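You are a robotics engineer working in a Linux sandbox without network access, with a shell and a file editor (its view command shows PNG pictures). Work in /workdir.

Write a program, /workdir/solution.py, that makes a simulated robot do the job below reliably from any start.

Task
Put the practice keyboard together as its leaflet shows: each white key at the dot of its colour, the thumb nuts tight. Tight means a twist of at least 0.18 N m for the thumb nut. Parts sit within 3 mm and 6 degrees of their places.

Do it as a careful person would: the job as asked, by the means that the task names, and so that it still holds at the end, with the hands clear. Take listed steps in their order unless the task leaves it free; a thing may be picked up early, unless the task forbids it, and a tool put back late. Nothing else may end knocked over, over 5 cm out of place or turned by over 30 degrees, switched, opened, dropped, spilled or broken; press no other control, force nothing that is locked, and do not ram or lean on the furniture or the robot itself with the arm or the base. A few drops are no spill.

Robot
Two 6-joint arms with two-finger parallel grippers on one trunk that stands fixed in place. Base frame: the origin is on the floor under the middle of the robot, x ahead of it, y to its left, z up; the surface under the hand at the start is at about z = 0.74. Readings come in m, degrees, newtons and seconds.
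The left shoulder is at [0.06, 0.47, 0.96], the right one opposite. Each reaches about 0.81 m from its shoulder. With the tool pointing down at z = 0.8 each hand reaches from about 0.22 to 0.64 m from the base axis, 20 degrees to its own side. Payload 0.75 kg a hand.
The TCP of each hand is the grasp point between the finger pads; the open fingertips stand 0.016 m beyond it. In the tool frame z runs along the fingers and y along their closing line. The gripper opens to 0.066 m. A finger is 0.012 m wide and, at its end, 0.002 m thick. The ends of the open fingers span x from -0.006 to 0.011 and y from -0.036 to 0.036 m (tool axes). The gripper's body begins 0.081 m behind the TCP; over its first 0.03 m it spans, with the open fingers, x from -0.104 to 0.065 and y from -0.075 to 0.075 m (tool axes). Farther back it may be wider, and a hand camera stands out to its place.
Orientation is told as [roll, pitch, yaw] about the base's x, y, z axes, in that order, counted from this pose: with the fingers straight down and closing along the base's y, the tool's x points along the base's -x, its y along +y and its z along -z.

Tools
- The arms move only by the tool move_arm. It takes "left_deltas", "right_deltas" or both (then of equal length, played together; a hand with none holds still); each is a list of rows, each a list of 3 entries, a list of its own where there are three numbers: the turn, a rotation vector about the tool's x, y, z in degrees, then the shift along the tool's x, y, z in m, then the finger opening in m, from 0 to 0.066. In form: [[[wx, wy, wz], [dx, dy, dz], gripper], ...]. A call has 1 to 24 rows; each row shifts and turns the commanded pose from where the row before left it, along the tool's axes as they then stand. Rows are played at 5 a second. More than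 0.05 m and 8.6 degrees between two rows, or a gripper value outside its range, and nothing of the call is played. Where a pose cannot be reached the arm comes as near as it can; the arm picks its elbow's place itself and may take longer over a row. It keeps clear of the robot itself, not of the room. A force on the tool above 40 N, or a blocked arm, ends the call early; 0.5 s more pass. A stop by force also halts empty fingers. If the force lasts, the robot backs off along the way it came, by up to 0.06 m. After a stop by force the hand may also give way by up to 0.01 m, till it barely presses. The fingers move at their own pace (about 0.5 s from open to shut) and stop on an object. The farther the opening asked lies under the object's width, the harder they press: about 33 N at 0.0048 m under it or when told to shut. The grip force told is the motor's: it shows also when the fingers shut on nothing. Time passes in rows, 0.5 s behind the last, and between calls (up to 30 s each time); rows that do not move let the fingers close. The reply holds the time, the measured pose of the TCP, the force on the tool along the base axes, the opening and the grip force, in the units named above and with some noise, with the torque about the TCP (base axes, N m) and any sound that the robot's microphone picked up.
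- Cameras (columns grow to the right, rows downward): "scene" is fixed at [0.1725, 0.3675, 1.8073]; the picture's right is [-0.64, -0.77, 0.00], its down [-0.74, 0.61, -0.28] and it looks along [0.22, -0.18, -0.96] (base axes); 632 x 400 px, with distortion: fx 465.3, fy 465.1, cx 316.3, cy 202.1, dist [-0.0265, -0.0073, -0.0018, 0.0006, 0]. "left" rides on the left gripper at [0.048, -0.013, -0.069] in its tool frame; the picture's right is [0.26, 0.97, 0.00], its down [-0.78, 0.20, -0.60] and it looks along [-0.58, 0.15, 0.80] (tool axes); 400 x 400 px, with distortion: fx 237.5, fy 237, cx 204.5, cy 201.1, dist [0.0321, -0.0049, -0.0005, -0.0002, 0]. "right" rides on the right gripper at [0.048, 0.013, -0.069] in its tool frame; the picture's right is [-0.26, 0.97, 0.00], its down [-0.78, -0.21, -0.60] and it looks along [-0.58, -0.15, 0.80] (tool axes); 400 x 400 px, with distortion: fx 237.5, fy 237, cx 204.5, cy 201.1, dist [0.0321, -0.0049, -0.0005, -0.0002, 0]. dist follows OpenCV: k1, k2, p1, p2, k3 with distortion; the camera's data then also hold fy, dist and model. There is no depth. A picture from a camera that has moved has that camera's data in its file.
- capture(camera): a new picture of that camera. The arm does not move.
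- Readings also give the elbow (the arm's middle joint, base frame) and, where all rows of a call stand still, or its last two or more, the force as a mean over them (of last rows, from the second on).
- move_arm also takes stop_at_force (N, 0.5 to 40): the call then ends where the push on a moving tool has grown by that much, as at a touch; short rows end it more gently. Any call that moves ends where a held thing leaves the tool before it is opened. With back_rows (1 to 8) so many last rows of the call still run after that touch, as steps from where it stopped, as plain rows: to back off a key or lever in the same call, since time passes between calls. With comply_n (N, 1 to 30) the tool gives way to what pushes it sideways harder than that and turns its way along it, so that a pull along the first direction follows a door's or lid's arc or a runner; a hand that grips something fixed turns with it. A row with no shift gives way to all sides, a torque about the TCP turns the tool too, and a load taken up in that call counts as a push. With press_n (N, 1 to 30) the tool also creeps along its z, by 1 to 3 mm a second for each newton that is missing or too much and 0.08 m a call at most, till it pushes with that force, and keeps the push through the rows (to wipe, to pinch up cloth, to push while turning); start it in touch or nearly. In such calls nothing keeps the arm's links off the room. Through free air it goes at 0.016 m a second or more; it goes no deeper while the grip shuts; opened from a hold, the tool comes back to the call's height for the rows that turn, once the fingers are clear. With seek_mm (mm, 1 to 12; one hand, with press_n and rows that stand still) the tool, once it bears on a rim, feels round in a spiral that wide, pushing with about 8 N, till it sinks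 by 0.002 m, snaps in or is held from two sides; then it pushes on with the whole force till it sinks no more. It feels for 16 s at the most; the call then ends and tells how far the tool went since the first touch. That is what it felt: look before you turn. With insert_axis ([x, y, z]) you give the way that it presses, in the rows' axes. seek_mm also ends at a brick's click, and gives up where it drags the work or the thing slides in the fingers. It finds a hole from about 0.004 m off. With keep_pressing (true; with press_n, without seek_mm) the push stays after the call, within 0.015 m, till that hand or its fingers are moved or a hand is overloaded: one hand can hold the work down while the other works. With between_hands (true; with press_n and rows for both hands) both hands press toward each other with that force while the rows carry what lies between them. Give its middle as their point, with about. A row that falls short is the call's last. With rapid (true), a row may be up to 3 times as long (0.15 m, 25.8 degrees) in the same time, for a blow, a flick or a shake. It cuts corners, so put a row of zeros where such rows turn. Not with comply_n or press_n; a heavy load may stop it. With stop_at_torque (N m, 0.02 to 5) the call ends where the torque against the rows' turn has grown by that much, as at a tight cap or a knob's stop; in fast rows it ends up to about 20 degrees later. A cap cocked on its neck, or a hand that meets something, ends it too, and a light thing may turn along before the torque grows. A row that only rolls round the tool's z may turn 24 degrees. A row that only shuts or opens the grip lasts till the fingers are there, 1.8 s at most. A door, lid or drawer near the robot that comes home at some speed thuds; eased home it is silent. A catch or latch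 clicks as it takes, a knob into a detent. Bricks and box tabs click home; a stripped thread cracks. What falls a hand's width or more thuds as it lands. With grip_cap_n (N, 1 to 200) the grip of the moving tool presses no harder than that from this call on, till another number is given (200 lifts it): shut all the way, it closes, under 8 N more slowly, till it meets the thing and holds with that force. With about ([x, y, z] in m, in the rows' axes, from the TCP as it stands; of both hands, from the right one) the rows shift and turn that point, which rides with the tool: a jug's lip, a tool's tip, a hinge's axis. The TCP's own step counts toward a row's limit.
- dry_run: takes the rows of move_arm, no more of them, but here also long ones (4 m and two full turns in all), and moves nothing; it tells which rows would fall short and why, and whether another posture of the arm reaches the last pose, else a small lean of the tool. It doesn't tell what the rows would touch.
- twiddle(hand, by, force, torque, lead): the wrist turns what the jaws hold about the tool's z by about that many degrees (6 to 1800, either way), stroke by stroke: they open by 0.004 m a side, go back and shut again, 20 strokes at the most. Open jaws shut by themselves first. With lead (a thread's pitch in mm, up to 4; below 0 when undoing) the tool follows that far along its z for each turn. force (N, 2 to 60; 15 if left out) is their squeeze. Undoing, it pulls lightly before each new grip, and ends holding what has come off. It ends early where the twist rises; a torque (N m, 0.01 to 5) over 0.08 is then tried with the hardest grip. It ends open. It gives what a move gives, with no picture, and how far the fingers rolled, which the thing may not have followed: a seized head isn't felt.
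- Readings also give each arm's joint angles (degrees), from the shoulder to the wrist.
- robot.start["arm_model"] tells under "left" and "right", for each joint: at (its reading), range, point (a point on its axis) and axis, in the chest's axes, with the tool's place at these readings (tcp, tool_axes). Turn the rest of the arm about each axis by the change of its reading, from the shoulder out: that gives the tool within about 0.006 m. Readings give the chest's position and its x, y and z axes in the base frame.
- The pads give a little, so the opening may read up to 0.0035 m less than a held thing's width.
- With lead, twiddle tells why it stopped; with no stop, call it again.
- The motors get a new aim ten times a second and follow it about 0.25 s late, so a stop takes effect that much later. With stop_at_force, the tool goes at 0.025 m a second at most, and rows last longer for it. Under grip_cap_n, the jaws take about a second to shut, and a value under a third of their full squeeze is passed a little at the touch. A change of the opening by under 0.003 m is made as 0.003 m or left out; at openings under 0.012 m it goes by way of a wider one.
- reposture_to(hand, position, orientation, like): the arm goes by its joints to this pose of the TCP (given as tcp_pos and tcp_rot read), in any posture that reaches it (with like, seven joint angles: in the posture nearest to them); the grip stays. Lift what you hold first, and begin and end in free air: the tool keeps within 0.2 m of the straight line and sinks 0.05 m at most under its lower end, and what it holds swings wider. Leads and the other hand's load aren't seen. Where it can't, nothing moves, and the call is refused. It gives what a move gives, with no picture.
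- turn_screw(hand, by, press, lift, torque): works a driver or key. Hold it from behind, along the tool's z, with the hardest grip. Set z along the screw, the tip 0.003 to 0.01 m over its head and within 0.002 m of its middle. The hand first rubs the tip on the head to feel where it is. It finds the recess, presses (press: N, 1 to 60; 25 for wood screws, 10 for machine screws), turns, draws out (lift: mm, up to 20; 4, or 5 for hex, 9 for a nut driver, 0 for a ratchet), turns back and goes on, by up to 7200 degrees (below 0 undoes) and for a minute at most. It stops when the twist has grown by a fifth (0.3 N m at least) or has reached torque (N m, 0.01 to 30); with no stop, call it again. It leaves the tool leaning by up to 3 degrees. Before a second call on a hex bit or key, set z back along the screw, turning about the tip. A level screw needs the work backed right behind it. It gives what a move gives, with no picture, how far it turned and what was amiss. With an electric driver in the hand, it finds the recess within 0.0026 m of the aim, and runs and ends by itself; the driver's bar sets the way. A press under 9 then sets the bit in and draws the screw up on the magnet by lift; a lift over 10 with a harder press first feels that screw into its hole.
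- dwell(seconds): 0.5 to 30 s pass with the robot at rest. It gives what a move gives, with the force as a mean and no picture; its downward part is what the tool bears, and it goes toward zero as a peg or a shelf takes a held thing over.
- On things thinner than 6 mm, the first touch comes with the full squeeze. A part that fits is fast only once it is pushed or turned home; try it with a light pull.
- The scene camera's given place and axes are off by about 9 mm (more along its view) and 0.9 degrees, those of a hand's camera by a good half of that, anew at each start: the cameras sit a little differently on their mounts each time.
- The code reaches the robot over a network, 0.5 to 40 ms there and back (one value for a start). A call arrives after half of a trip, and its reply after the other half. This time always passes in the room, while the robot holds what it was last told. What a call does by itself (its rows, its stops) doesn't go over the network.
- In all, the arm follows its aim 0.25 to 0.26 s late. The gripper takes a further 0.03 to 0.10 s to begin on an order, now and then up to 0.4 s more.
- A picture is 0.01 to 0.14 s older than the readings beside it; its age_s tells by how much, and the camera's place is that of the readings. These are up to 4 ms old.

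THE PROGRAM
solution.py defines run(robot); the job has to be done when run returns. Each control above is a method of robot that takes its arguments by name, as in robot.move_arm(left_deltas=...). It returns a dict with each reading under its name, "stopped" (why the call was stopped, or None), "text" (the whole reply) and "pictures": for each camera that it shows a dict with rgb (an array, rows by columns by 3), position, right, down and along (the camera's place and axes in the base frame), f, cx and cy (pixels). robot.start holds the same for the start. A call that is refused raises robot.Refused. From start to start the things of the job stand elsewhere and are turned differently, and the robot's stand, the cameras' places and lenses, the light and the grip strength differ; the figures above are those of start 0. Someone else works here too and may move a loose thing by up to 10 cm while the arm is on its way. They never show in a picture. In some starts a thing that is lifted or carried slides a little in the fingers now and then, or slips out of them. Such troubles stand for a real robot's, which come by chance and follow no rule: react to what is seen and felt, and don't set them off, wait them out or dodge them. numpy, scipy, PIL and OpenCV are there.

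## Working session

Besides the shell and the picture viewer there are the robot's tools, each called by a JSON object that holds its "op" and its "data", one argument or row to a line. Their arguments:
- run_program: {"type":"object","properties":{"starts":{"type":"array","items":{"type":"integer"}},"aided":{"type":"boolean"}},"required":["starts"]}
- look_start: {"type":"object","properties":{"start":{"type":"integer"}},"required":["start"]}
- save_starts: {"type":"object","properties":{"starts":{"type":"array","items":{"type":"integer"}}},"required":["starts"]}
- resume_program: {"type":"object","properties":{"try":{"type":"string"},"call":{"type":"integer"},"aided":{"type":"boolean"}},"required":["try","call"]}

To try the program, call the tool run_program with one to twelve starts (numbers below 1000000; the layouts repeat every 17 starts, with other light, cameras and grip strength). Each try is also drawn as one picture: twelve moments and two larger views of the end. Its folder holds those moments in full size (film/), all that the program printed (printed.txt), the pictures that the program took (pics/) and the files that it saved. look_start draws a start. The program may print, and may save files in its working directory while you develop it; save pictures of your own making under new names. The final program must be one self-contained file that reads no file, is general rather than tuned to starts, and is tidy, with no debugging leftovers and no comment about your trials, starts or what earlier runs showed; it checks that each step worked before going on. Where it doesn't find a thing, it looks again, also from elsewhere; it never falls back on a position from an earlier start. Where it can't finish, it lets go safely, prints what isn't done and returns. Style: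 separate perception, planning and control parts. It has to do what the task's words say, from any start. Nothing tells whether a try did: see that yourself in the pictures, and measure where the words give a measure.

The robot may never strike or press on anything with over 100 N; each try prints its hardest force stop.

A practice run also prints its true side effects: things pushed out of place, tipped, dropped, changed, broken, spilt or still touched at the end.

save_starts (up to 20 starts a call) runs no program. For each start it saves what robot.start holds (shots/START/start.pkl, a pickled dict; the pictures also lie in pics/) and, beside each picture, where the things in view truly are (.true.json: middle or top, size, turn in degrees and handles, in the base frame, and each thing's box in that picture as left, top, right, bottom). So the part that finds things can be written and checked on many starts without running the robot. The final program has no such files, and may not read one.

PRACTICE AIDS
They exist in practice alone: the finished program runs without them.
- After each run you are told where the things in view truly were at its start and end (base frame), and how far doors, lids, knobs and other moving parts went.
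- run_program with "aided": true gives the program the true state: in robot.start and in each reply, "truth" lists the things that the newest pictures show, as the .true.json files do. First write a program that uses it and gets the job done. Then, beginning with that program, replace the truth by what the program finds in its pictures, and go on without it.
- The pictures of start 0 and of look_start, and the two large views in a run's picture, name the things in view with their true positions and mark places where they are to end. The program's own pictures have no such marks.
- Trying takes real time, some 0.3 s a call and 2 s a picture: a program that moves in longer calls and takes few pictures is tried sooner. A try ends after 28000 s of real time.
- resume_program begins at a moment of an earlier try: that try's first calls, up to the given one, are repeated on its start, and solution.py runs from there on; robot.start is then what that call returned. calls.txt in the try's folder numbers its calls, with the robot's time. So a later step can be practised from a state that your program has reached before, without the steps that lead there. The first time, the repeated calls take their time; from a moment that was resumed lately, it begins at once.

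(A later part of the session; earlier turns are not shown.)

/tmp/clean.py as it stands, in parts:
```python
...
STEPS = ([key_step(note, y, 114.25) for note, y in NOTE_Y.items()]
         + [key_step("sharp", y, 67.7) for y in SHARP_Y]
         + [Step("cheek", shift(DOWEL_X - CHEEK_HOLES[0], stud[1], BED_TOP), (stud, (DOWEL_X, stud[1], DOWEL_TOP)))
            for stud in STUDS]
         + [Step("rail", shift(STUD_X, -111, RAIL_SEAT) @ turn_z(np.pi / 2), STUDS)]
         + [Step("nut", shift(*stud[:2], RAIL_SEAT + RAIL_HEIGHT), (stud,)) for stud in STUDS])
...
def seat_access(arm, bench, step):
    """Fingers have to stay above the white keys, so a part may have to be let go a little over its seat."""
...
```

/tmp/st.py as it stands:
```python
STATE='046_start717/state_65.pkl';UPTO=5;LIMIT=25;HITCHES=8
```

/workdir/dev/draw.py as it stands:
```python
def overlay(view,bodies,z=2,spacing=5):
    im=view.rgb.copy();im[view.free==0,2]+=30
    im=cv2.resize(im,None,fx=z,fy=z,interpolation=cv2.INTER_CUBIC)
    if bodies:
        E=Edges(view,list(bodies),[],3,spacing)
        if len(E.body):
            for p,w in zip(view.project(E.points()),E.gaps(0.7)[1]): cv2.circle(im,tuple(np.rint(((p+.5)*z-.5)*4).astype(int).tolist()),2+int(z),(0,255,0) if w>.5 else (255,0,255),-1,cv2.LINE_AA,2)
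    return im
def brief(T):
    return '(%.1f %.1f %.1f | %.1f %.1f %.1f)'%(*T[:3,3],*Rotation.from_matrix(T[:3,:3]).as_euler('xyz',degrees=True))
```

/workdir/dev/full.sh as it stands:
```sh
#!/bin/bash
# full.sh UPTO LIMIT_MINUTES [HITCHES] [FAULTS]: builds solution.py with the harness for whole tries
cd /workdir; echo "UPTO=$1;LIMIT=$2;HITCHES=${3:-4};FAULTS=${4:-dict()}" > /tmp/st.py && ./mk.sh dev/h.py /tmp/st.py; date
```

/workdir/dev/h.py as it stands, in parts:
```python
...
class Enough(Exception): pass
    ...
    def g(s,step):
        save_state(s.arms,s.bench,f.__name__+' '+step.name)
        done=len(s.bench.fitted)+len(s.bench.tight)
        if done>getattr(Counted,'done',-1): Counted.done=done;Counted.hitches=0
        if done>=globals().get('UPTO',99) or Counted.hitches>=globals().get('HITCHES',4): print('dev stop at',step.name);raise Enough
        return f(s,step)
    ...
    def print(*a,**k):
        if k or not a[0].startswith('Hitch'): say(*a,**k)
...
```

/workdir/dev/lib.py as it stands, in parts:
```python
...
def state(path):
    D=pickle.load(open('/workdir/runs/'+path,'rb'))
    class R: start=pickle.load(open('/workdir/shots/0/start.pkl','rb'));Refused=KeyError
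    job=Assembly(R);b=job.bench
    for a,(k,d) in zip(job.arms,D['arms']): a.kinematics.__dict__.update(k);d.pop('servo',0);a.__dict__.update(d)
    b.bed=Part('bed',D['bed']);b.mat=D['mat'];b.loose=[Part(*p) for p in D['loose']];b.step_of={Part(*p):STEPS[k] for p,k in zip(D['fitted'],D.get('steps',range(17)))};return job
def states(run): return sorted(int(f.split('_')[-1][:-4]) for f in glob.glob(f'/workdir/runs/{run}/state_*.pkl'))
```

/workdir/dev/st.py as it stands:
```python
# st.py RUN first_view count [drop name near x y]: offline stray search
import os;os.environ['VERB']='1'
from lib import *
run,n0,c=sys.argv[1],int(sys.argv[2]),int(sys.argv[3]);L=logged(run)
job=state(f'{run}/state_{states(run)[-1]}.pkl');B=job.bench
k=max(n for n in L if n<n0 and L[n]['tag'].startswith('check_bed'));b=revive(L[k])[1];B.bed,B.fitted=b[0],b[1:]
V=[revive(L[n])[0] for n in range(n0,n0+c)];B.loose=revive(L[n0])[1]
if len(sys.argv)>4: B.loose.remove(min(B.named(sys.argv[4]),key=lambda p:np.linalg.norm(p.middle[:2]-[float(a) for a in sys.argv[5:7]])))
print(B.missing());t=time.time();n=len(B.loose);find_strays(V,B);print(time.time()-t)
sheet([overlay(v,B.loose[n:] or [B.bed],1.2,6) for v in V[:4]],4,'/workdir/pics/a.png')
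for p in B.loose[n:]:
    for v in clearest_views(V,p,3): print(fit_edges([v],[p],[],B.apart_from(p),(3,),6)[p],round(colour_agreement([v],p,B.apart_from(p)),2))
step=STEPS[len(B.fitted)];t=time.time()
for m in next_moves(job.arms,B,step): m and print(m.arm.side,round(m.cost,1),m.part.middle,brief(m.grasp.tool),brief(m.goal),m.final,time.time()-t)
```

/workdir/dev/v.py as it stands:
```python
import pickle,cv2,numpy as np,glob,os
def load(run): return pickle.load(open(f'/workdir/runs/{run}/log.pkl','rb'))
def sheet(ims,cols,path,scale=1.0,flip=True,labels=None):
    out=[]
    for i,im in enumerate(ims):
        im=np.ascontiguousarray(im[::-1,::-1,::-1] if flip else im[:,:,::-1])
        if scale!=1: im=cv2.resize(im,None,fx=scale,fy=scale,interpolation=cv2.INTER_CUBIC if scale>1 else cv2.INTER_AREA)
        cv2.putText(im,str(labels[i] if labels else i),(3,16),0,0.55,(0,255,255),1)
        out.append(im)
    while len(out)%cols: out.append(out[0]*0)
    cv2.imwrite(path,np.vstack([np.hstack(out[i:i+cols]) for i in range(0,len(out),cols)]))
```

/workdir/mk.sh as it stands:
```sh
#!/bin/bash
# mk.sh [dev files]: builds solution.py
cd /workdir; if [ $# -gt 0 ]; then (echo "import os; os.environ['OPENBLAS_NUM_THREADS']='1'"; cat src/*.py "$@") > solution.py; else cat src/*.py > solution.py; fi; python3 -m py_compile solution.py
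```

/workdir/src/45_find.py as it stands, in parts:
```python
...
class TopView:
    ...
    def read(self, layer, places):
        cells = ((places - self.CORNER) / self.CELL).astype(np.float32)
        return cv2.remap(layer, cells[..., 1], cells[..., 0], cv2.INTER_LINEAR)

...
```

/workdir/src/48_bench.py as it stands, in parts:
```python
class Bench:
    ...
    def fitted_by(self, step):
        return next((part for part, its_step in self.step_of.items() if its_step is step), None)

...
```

{"op": "resume_program", "data": {
  "try": "043_start717",
  "call": 187
}}

```text
start 717: the program ran to its end; ended at 659 s after 158 calls; force stops 0; side effects: none; picture: runs/047_start717/film.png
truly, at the start (base frame, m): key bed middle [0.448, -0.048, 0.791], turned -92.0 degrees; do key middle [0.468, 0.279, 0.758], turned -92.0 degrees; re key middle [0.464, 0.15, 0.758], turned -92.0 degrees; mi key middle [0.47, 0.365, 0.758], turned -92.0 degrees; fa key middle [0.463, 0.107, 0.758], turned -92.0 degrees; sol key middle [0.466, 0.236, 0.758], turned -92.0 degrees; la key middle [0.446, 0.327, 0.758], turned -90.0 degrees; si key middle [0.465, 0.193, 0.758], turned -92.0 degrees; sharp key middle [0.467, -0.2, 0.763], turned -92.0 degrees; sharp key middle [0.466, -0.239, 0.763], turned -92.0 degrees; sharp key middle [0.465, -0.278, 0.763], turned -92.0 degrees; sharp key middle [0.463, -0.317, 0.763], turned -92.0 degrees; sharp key middle [0.462, -0.356, 0.763], turned -92.0 degrees; cheek block middle [0.421, -0.407, 0.767], turned 90.0 degrees; cheek block middle [0.446, -0.457, 0.767], turned -92.0 degrees; key stop rail middle [0.245, 0.185, 0.757], turned -97.0 degrees
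truly, at the end (base frame, m): key bed middle [0.447, -0.048, 0.791], turned -92.0 degrees; do key middle [0.46, 0.023, 0.785], turned -92.0 degrees; re key middle [0.459, -0.001, 0.785], turned -91.0 degrees; mi key middle [0.459, -0.025, 0.785], turned -91.0 degrees; fa key middle [0.458, -0.048, 0.785], turned -91.0 degrees; sol key middle [0.457, -0.072, 0.785], turned -91.0 degrees; la key middle [0.446, 0.327, 0.758], turned -90.0 degrees; si key middle [0.465, 0.193, 0.758], turned -92.0 degrees; sharp key middle [0.467, -0.2, 0.763], turned -92.0 degrees; sharp key middle [0.466, -0.239, 0.763], turned -92.0 degrees; sharp key middle [0.465, -0.278, 0.763], turned -92.0 degrees; sharp key middle [0.463, -0.317, 0.763], turned -92.0 degrees; sharp key middle [0.462, -0.356, 0.763], turned -92.0 degrees; cheek block middle [0.421, -0.407, 0.767], turned 90.0 degrees; cheek block middle [0.446, -0.457, 0.767], turned -92.0 degrees; key stop rail middle [0.245, 0.185, 0.757], turned -97.0 degrees
dev stop at la
```

```bash
cd /workdir; cp -r src old/src_ctx13a; grep -vE " v[0-9]+ " runs/047_start717/trace.txt | cut -c1-220 | head -70
```

```text
190 330s seated [[0.76, 0.77]] 0.76 (-0.1 -0.7 0.3 | 1.6 0.3 -0.3)
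190 330s off 0.7673377166394317
190 330s astray? 1 [('do', 0.34), ('re', 0.04), ('mi', 0.3)]
196 338s   nudge (0, 0) 0.65 [-0.1 -0.4]
196 338s   nudge (0, 7) 0.63 [-0.1  3.3]
196 338s   nudge (0, -7) 0.63 [-0.3 -4. ]
196 338s   nudge (0, 13) 0.37 [ 0.1 12.7]
196 338s   nudge (0, -13) 0.36 [ -0.6 -12.3]
196 338s   nudge (5, 3) 0.63 [2.5 1.2]
196 338s   nudge (-5, -3) 0.64 [-2.8 -1.9]
196 338s   nudge (5, -3) 0.63 [ 2.4 -1.9]
196 338s   nudge (-5, 3) 0.64 [-2.7  1.2]
196 338s   nudge (9, 6) 0.62 [4.6 2.7]
196 338s   nudge (-9, -6) 0.62 [-4.8 -3.5]
196 338s   nudge (0, 0) 0.53 [0.2 0.4]
196 338s   nudge (0, 7) 0.5 [-0.1  3.5]
196 338s   nudge (0, -7) 0.5 [ 0.4 -2.9]
196 338s   nudge (0, 13) 0.32 [ 0.5 12.1]
196 338s   nudge (0, -13) 0.36 [ -0.3 -12.7]
196 338s   nudge (5, 3) 0.51 [2.5 1.5]
196 338s   nudge (-5, -3) 0.51 [-2.2 -0.7]
196 338s   nudge (5, -3) 0.51 [ 2.7 -1.2]
196 338s   nudge (-5, 3) 0.51 [-2.4  2. ]
196 338s   nudge (9, 6) 0.29 [9.  7.1]
196 338s   nudge (-9, -6) 0.43 [-4.6 -2.6]
196 338s   nudge (0, 0) 0.59 [0.  0.2]
196 338s   nudge (0, 7) 0.56 [0.3 3.5]
196 338s   nudge (0, -7) 0.57 [-0.2 -3.2]
196 338s   nudge (0, 13) 0.33 [ 0.3 10.7]
196 338s   nudge (0, -13) 0.38 [  0.  -13.5]
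196 338s   nudge (5, 3) 0.57 [3.  1.7]
196 338s   nudge (-5, -3) 0.56 [-2.9 -1.3]
196 338s   nudge (5, -3) 0.56 [ 2.9 -1.2]
196 338s   nudge (-5, 3) 0.56 [-2.7  1.6]
196 338s   nudge (9, 6) 0.55 [5.5 3.2]
196 338s   nudge (-9, -6) 0.55 [-5.2 -2.9]
196 338s astray? 3 [('re', 0.07), ('mi', 0.46)]
196 338s HITCH knocked out re
202 352s review re 0.05
202 352s find key 0.84 0.0 None None
202 352s find key 0.83 0.0 None None
202 352s find key 0.8 0.0 None None
202 352s find key 0.8 0.0 None None
202 352s find key 0.75 0.36 re (242.6 -428.7 760.9 | -90.1 0.1 -95.7)
202 352s find key 0.74 0.34 re (224.8 -369.9 761.0 | -90.0 -0.0 91.1)
202 352s find key 0.73 0.0 None None
202 352s find key 0.73 0.0 None None
202 352s find key 0.71 0.34 re (228.2 -308.1 761.3 | -90.0 -0.1 90.3)
202 352s find key 0.7 0.27 re (305.9 -499.0 750.3 | 180.0 -0.0 -55.1)
202 352s stray 0.17 re (527.1 -18.6 798.2 | -152.6 10.9 -8.5)
209 377s find key 0.77 0.3 re (611.3 96.5 752.0 | -90.0 -0.0 -102.4)
209 377s find key 0.71 0.28 re (617.3 148.3 752.0 | -90.0 -0.1 -108.3)
209 377s find key 0.69 0.0 None None
209 377s find key 0.67 0.0 None None
209 377s find key 0.66 0.0 None None
209 377s find key 0.65 0.0 None None
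209 377s find key 0.61 0.0 None None
209 377s find key 0.61 0.33 re (623.9 118.2 751.0 | -89.7 -0.1 -96.6)
209 377s find key 0.58 0.0 None None
209 377s find key 0.58 0.0 None None
209 377s stray 0.2 re (559.9 -3.4 791.0 | -5.5 29.6 3.6)
215 400s find key 0.71 0.0 None None
215 400s find key 0.69 0.0 None None
215 400s find key 0.68 0.0 None None
215 400s find key 0.64 0.0 None None
215 400s find key 0.63 0.0 None None
215 400s find key 0.63 0.25 re (611.0 122.6 750.3 | 180.0 0.0 -107.7)
215 400s find key 0.62 0.0 None None
215 400s find key 0.61 0.0 None None
215 400s find key 0.6 0.0 None None
```

```bash
cd /workdir; grep -vE "nudge|find key" runs/047_start717/trace.txt | cut -c1-200 | sed -n 5,75p
```

```text
196 338s v3 knocked_out
196 338s astray? 3 [('re', 0.07), ('mi', 0.46)]
196 338s HITCH knocked out re
202 352s review re 0.05
202 352s stray 0.17 re (527.1 -18.6 798.2 | -152.6 10.9 -8.5)
202 352s v6 check_place ['re']
209 377s stray 0.2 re (559.9 -3.4 791.0 | -5.5 29.6 3.6)
209 377s v9 check_place ['re']
215 400s stray 0.45 re (457.3 -5.4 813.2 | 52.7 2.8 -3.4)
215 400s v12 check_place []
221 424s review re 0.45
221 424s stray 0.16 re (352.5 3.1 820.0 | 126.8 -7.1 174.2)
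221 424s v15 check_place []
221 424s STATE fit re real 119 cpu 62 rss 357
221 424s STEP re re left False True -2.3 (87.0 11.5 9.0 | 90.0 0.0 0.0)
225 449s v18 part re 0.35
230 456s gripped 17.5 [-0.2  0.4 -0.1] 23.0
231 456s load re 0.76 (-0.4 -0.1 1.9 | 0.1 -1.1 -0.7) 17.5
231 456s v19 load
232 458s   lifting [-0.1 -1.   1. ] [7.2, -6.7, -5.3]
234 459s load re 0.71 (-0.8 -0.0 0.1 | 0.1 0.3 0.0) 17.5
234 459s v20 load
236 462s load re 0.72 (-0.6 0.1 0.3 | 0.1 0.1 -0.1) 17.5
236 462s v21 load
239 469s v22 offer 0.61 (-0.7 -1.7 0.5 | 0.2 -0.6 0.3)
244 476s gripped 12.200000000000001 [-0.  -0.3  0.1] 23.0
250 490s load re 0.93 (-0.9 0.2 -0.8 | 0.0 0.2 0.5) 12.200000000000001
250 490s v23 load
256 499s astray? 0 []
256 499s astray? 0 []
256 499s STATE fit re real 177 cpu 65 rss 357
256 499s STEP re re left True False 1.2 (72.9 0.0 21.4 | 180.0 -35.0 -0.0)
259 508s v24 part re 0.82
263 513s gripped 12.200000000000001 [-0.3  0.3 -1. ] 23.0
264 513s load re 0.94 (0.1 -0.3 -0.8 | -0.2 1.2 -0.1) 12.200000000000001
264 513s v25 load
266 515s load re 0.92 (0.0 -0.0 -0.1 | 0.1 0.0 -0.1) 12.200000000000001
266 515s v26 load
270 527s load re 0.74 (0.1 0.1 0.6 | 0.2 -0.7 0.2) 12.200000000000001
270 527s v27 load
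270 527s v28 bed 0.80 all 0.80 710 load 0.60 [-0.2 -0.4  0.6 -0.1 -0.   0. ]
272 531s load re 0.75 (-0.0 0.0 0.0 | 0.0 -0.1 -0.1) 12.200000000000001
272 531s v29 load
272 531s v30 bed 0.75 all 0.75 653 load 0.64 [ 0.4 -0.2  0.4 -0.1 -0.3 -0.2]
272 531s   holes [[0.8, -0.4, 8.1], [0.8, -0.0, 14.1]] [0.6, -1.6, 2.5]
273 534s     step [-1.   0.1 -0.5] 1.0 [-2.3, 3.5, 2.2]
274 534s load re 0.64 (-0.0 0.0 -0.0 | 0.1 0.1 -0.1) 12.200000000000001
274 534s v31 load
274 534s v32 bed 0.74 all 0.74 591 load 0.48 [-0.7 -0.6  0.8 -0.2 -0.1 -0.2]
274 534s   holes [[1.2, 0.7, -4.9], [1.2, 0.9, 1.6]] [-2.3, 3.5, 2.2]
276 540s load re 0.65 (-0.1 -0.1 -0.0 | -0.0 0.2 0.6) 12.200000000000001
276 540s v33 load
276 540s v34 bed 0.74 all 0.74 538 load 0.49 [-0.9 -0.5  0.8 -0.2 -0.  -0.1]
276 540s   holes [[0.8, -0.0, -10.4], [0.8, 0.3, -3.8]] [-4.0, 4.4, 6.6]
278 544s release 0.5 [ 0.5 -0.2  0.5]
285 552s seated [[0.58, 0.7], [0.57, 0.91], [0.39, 4.81]] 0.58 (0.1 -0.4 0.6 | -1.6 0.1 -0.0)
285 552s v35 seated
285 552s astray? 1 [('do', 0.48)]
285 552s astray? 0 []
285 552s STATE fit sol real 239 cpu 71 rss 357
285 552s STEP sol sol left False False 3.2 (87.0 0.0 23.0 | 180.0 0.0 180.0)
288 561s v37 part sol 0.73
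292 566s gripped 11.4 [-0.   0.6 -1.2] 22.7
293 566s load sol 0.88 (0.3 0.1 0.2 | 0.1 -0.0 0.8) 11.4
293 566s v38 load
295 568s load sol 0.91 (0.0 0.1 0.0 | 0.0 -0.0 -0.0) 11.4
295 568s v39 load
297 572s load sol 0.87 (0.3 -0.3 0.2 | -0.5 -1.7 0.1) 11.4
297 572s v40 load
303 581s astray? 0 []
303 581s astray? 0 []
```

View /workdir/runs/047_start717/film.png

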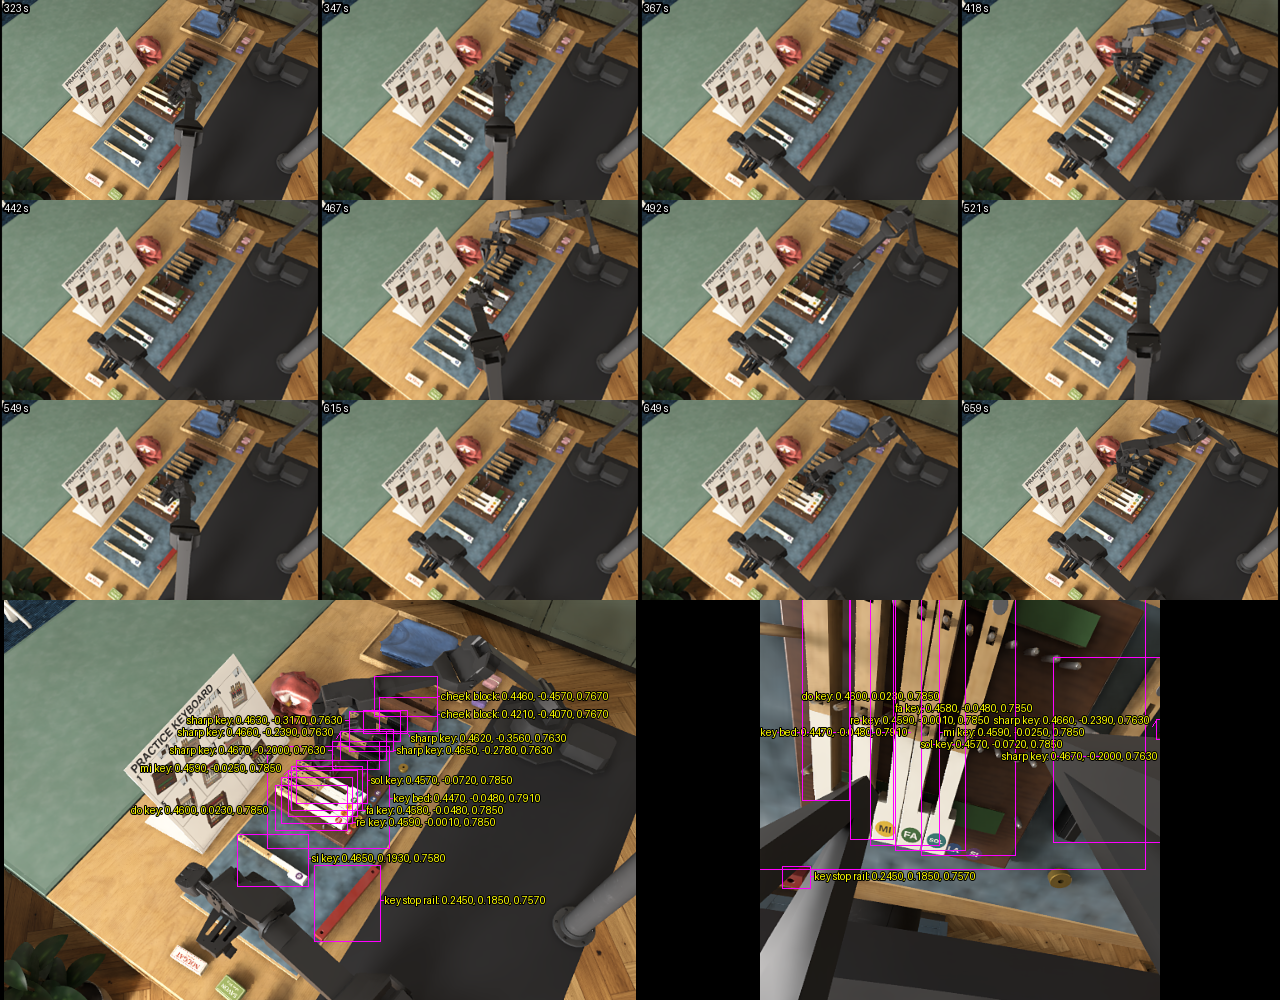

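```bash
cd /workdir; cat > /tmp/fb.py <<'E'
exec(open('/workdir/dev/lib.py').read())
for run in sys.argv[1:]:
    for upto in (12,14):
        n=next(n for n in states(run) if len(pickle.load(open(f'/workdir/runs/{run}/state_{n}.pkl','rb'))['fitted'])==upto)
        job=state(f'{run}/state_{n}.pkl');b=job.bench;out=[]
        for step in STEPS[:12]:
            p=b.fitted_by(step);del b.step_of[p]
            best=min((min(a.costs+[g.awkwardness+g.strain for g in a.options]) for a in [seat_access(arm,b,step) for arm in job.arms]))
            out.append('%s %.1f'%(step.name,best));b.step_of[p]=step
        print(run,upto,' '.join(out),flush=True)
E
python3 /tmp/fb.py 042_start613 042_start614 042_start621
```

```text
042_start613 12 do 1.2 re 1.2 mi 1.2 fa 1.3 sol 1.3 la 1.3 si 1.4 sharp 0.7 sharp 0.7 sharp 0.8 sharp 0.8 sharp 0.8
042_start613 14 do inf re 1.2 mi 1.2 fa 1.3 sol 1.3 la 1.3 si inf sharp 0.7 sharp 0.7 sharp 0.8 sharp 0.8 sharp 0.8
042_start614 12 do 1.3 re 1.4 mi 1.5 fa 2.1 sol 4.5 la inf si inf sharp 0.9 sharp 0.9 sharp 1.4 sharp 1.9 sharp 3.4
042_start614 14 do inf re 1.4 mi 1.5 fa 2.1 sol 4.4 la inf si inf sharp 0.9 sharp 0.9 sharp 1.4 sharp 1.9 sharp 3.4
042_start621 12 do 1.3 re 1.4 mi 1.7 fa 1.4 sol 1.4 la 1.3 si 1.3 sharp 0.8 sharp 0.9 sharp 0.9 sharp 0.8 sharp 0.8
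042_start621 14 do inf re 1.4 mi 1.7 fa 1.4 sol 1.4 la 1.3 si inf sharp 0.8 sharp 0.9 sharp 0.9 sharp 0.8 sharp 0.8
```

```bash
cd /workdir; dev/full.sh 99 150 14
```

```text
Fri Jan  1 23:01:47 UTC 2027
```

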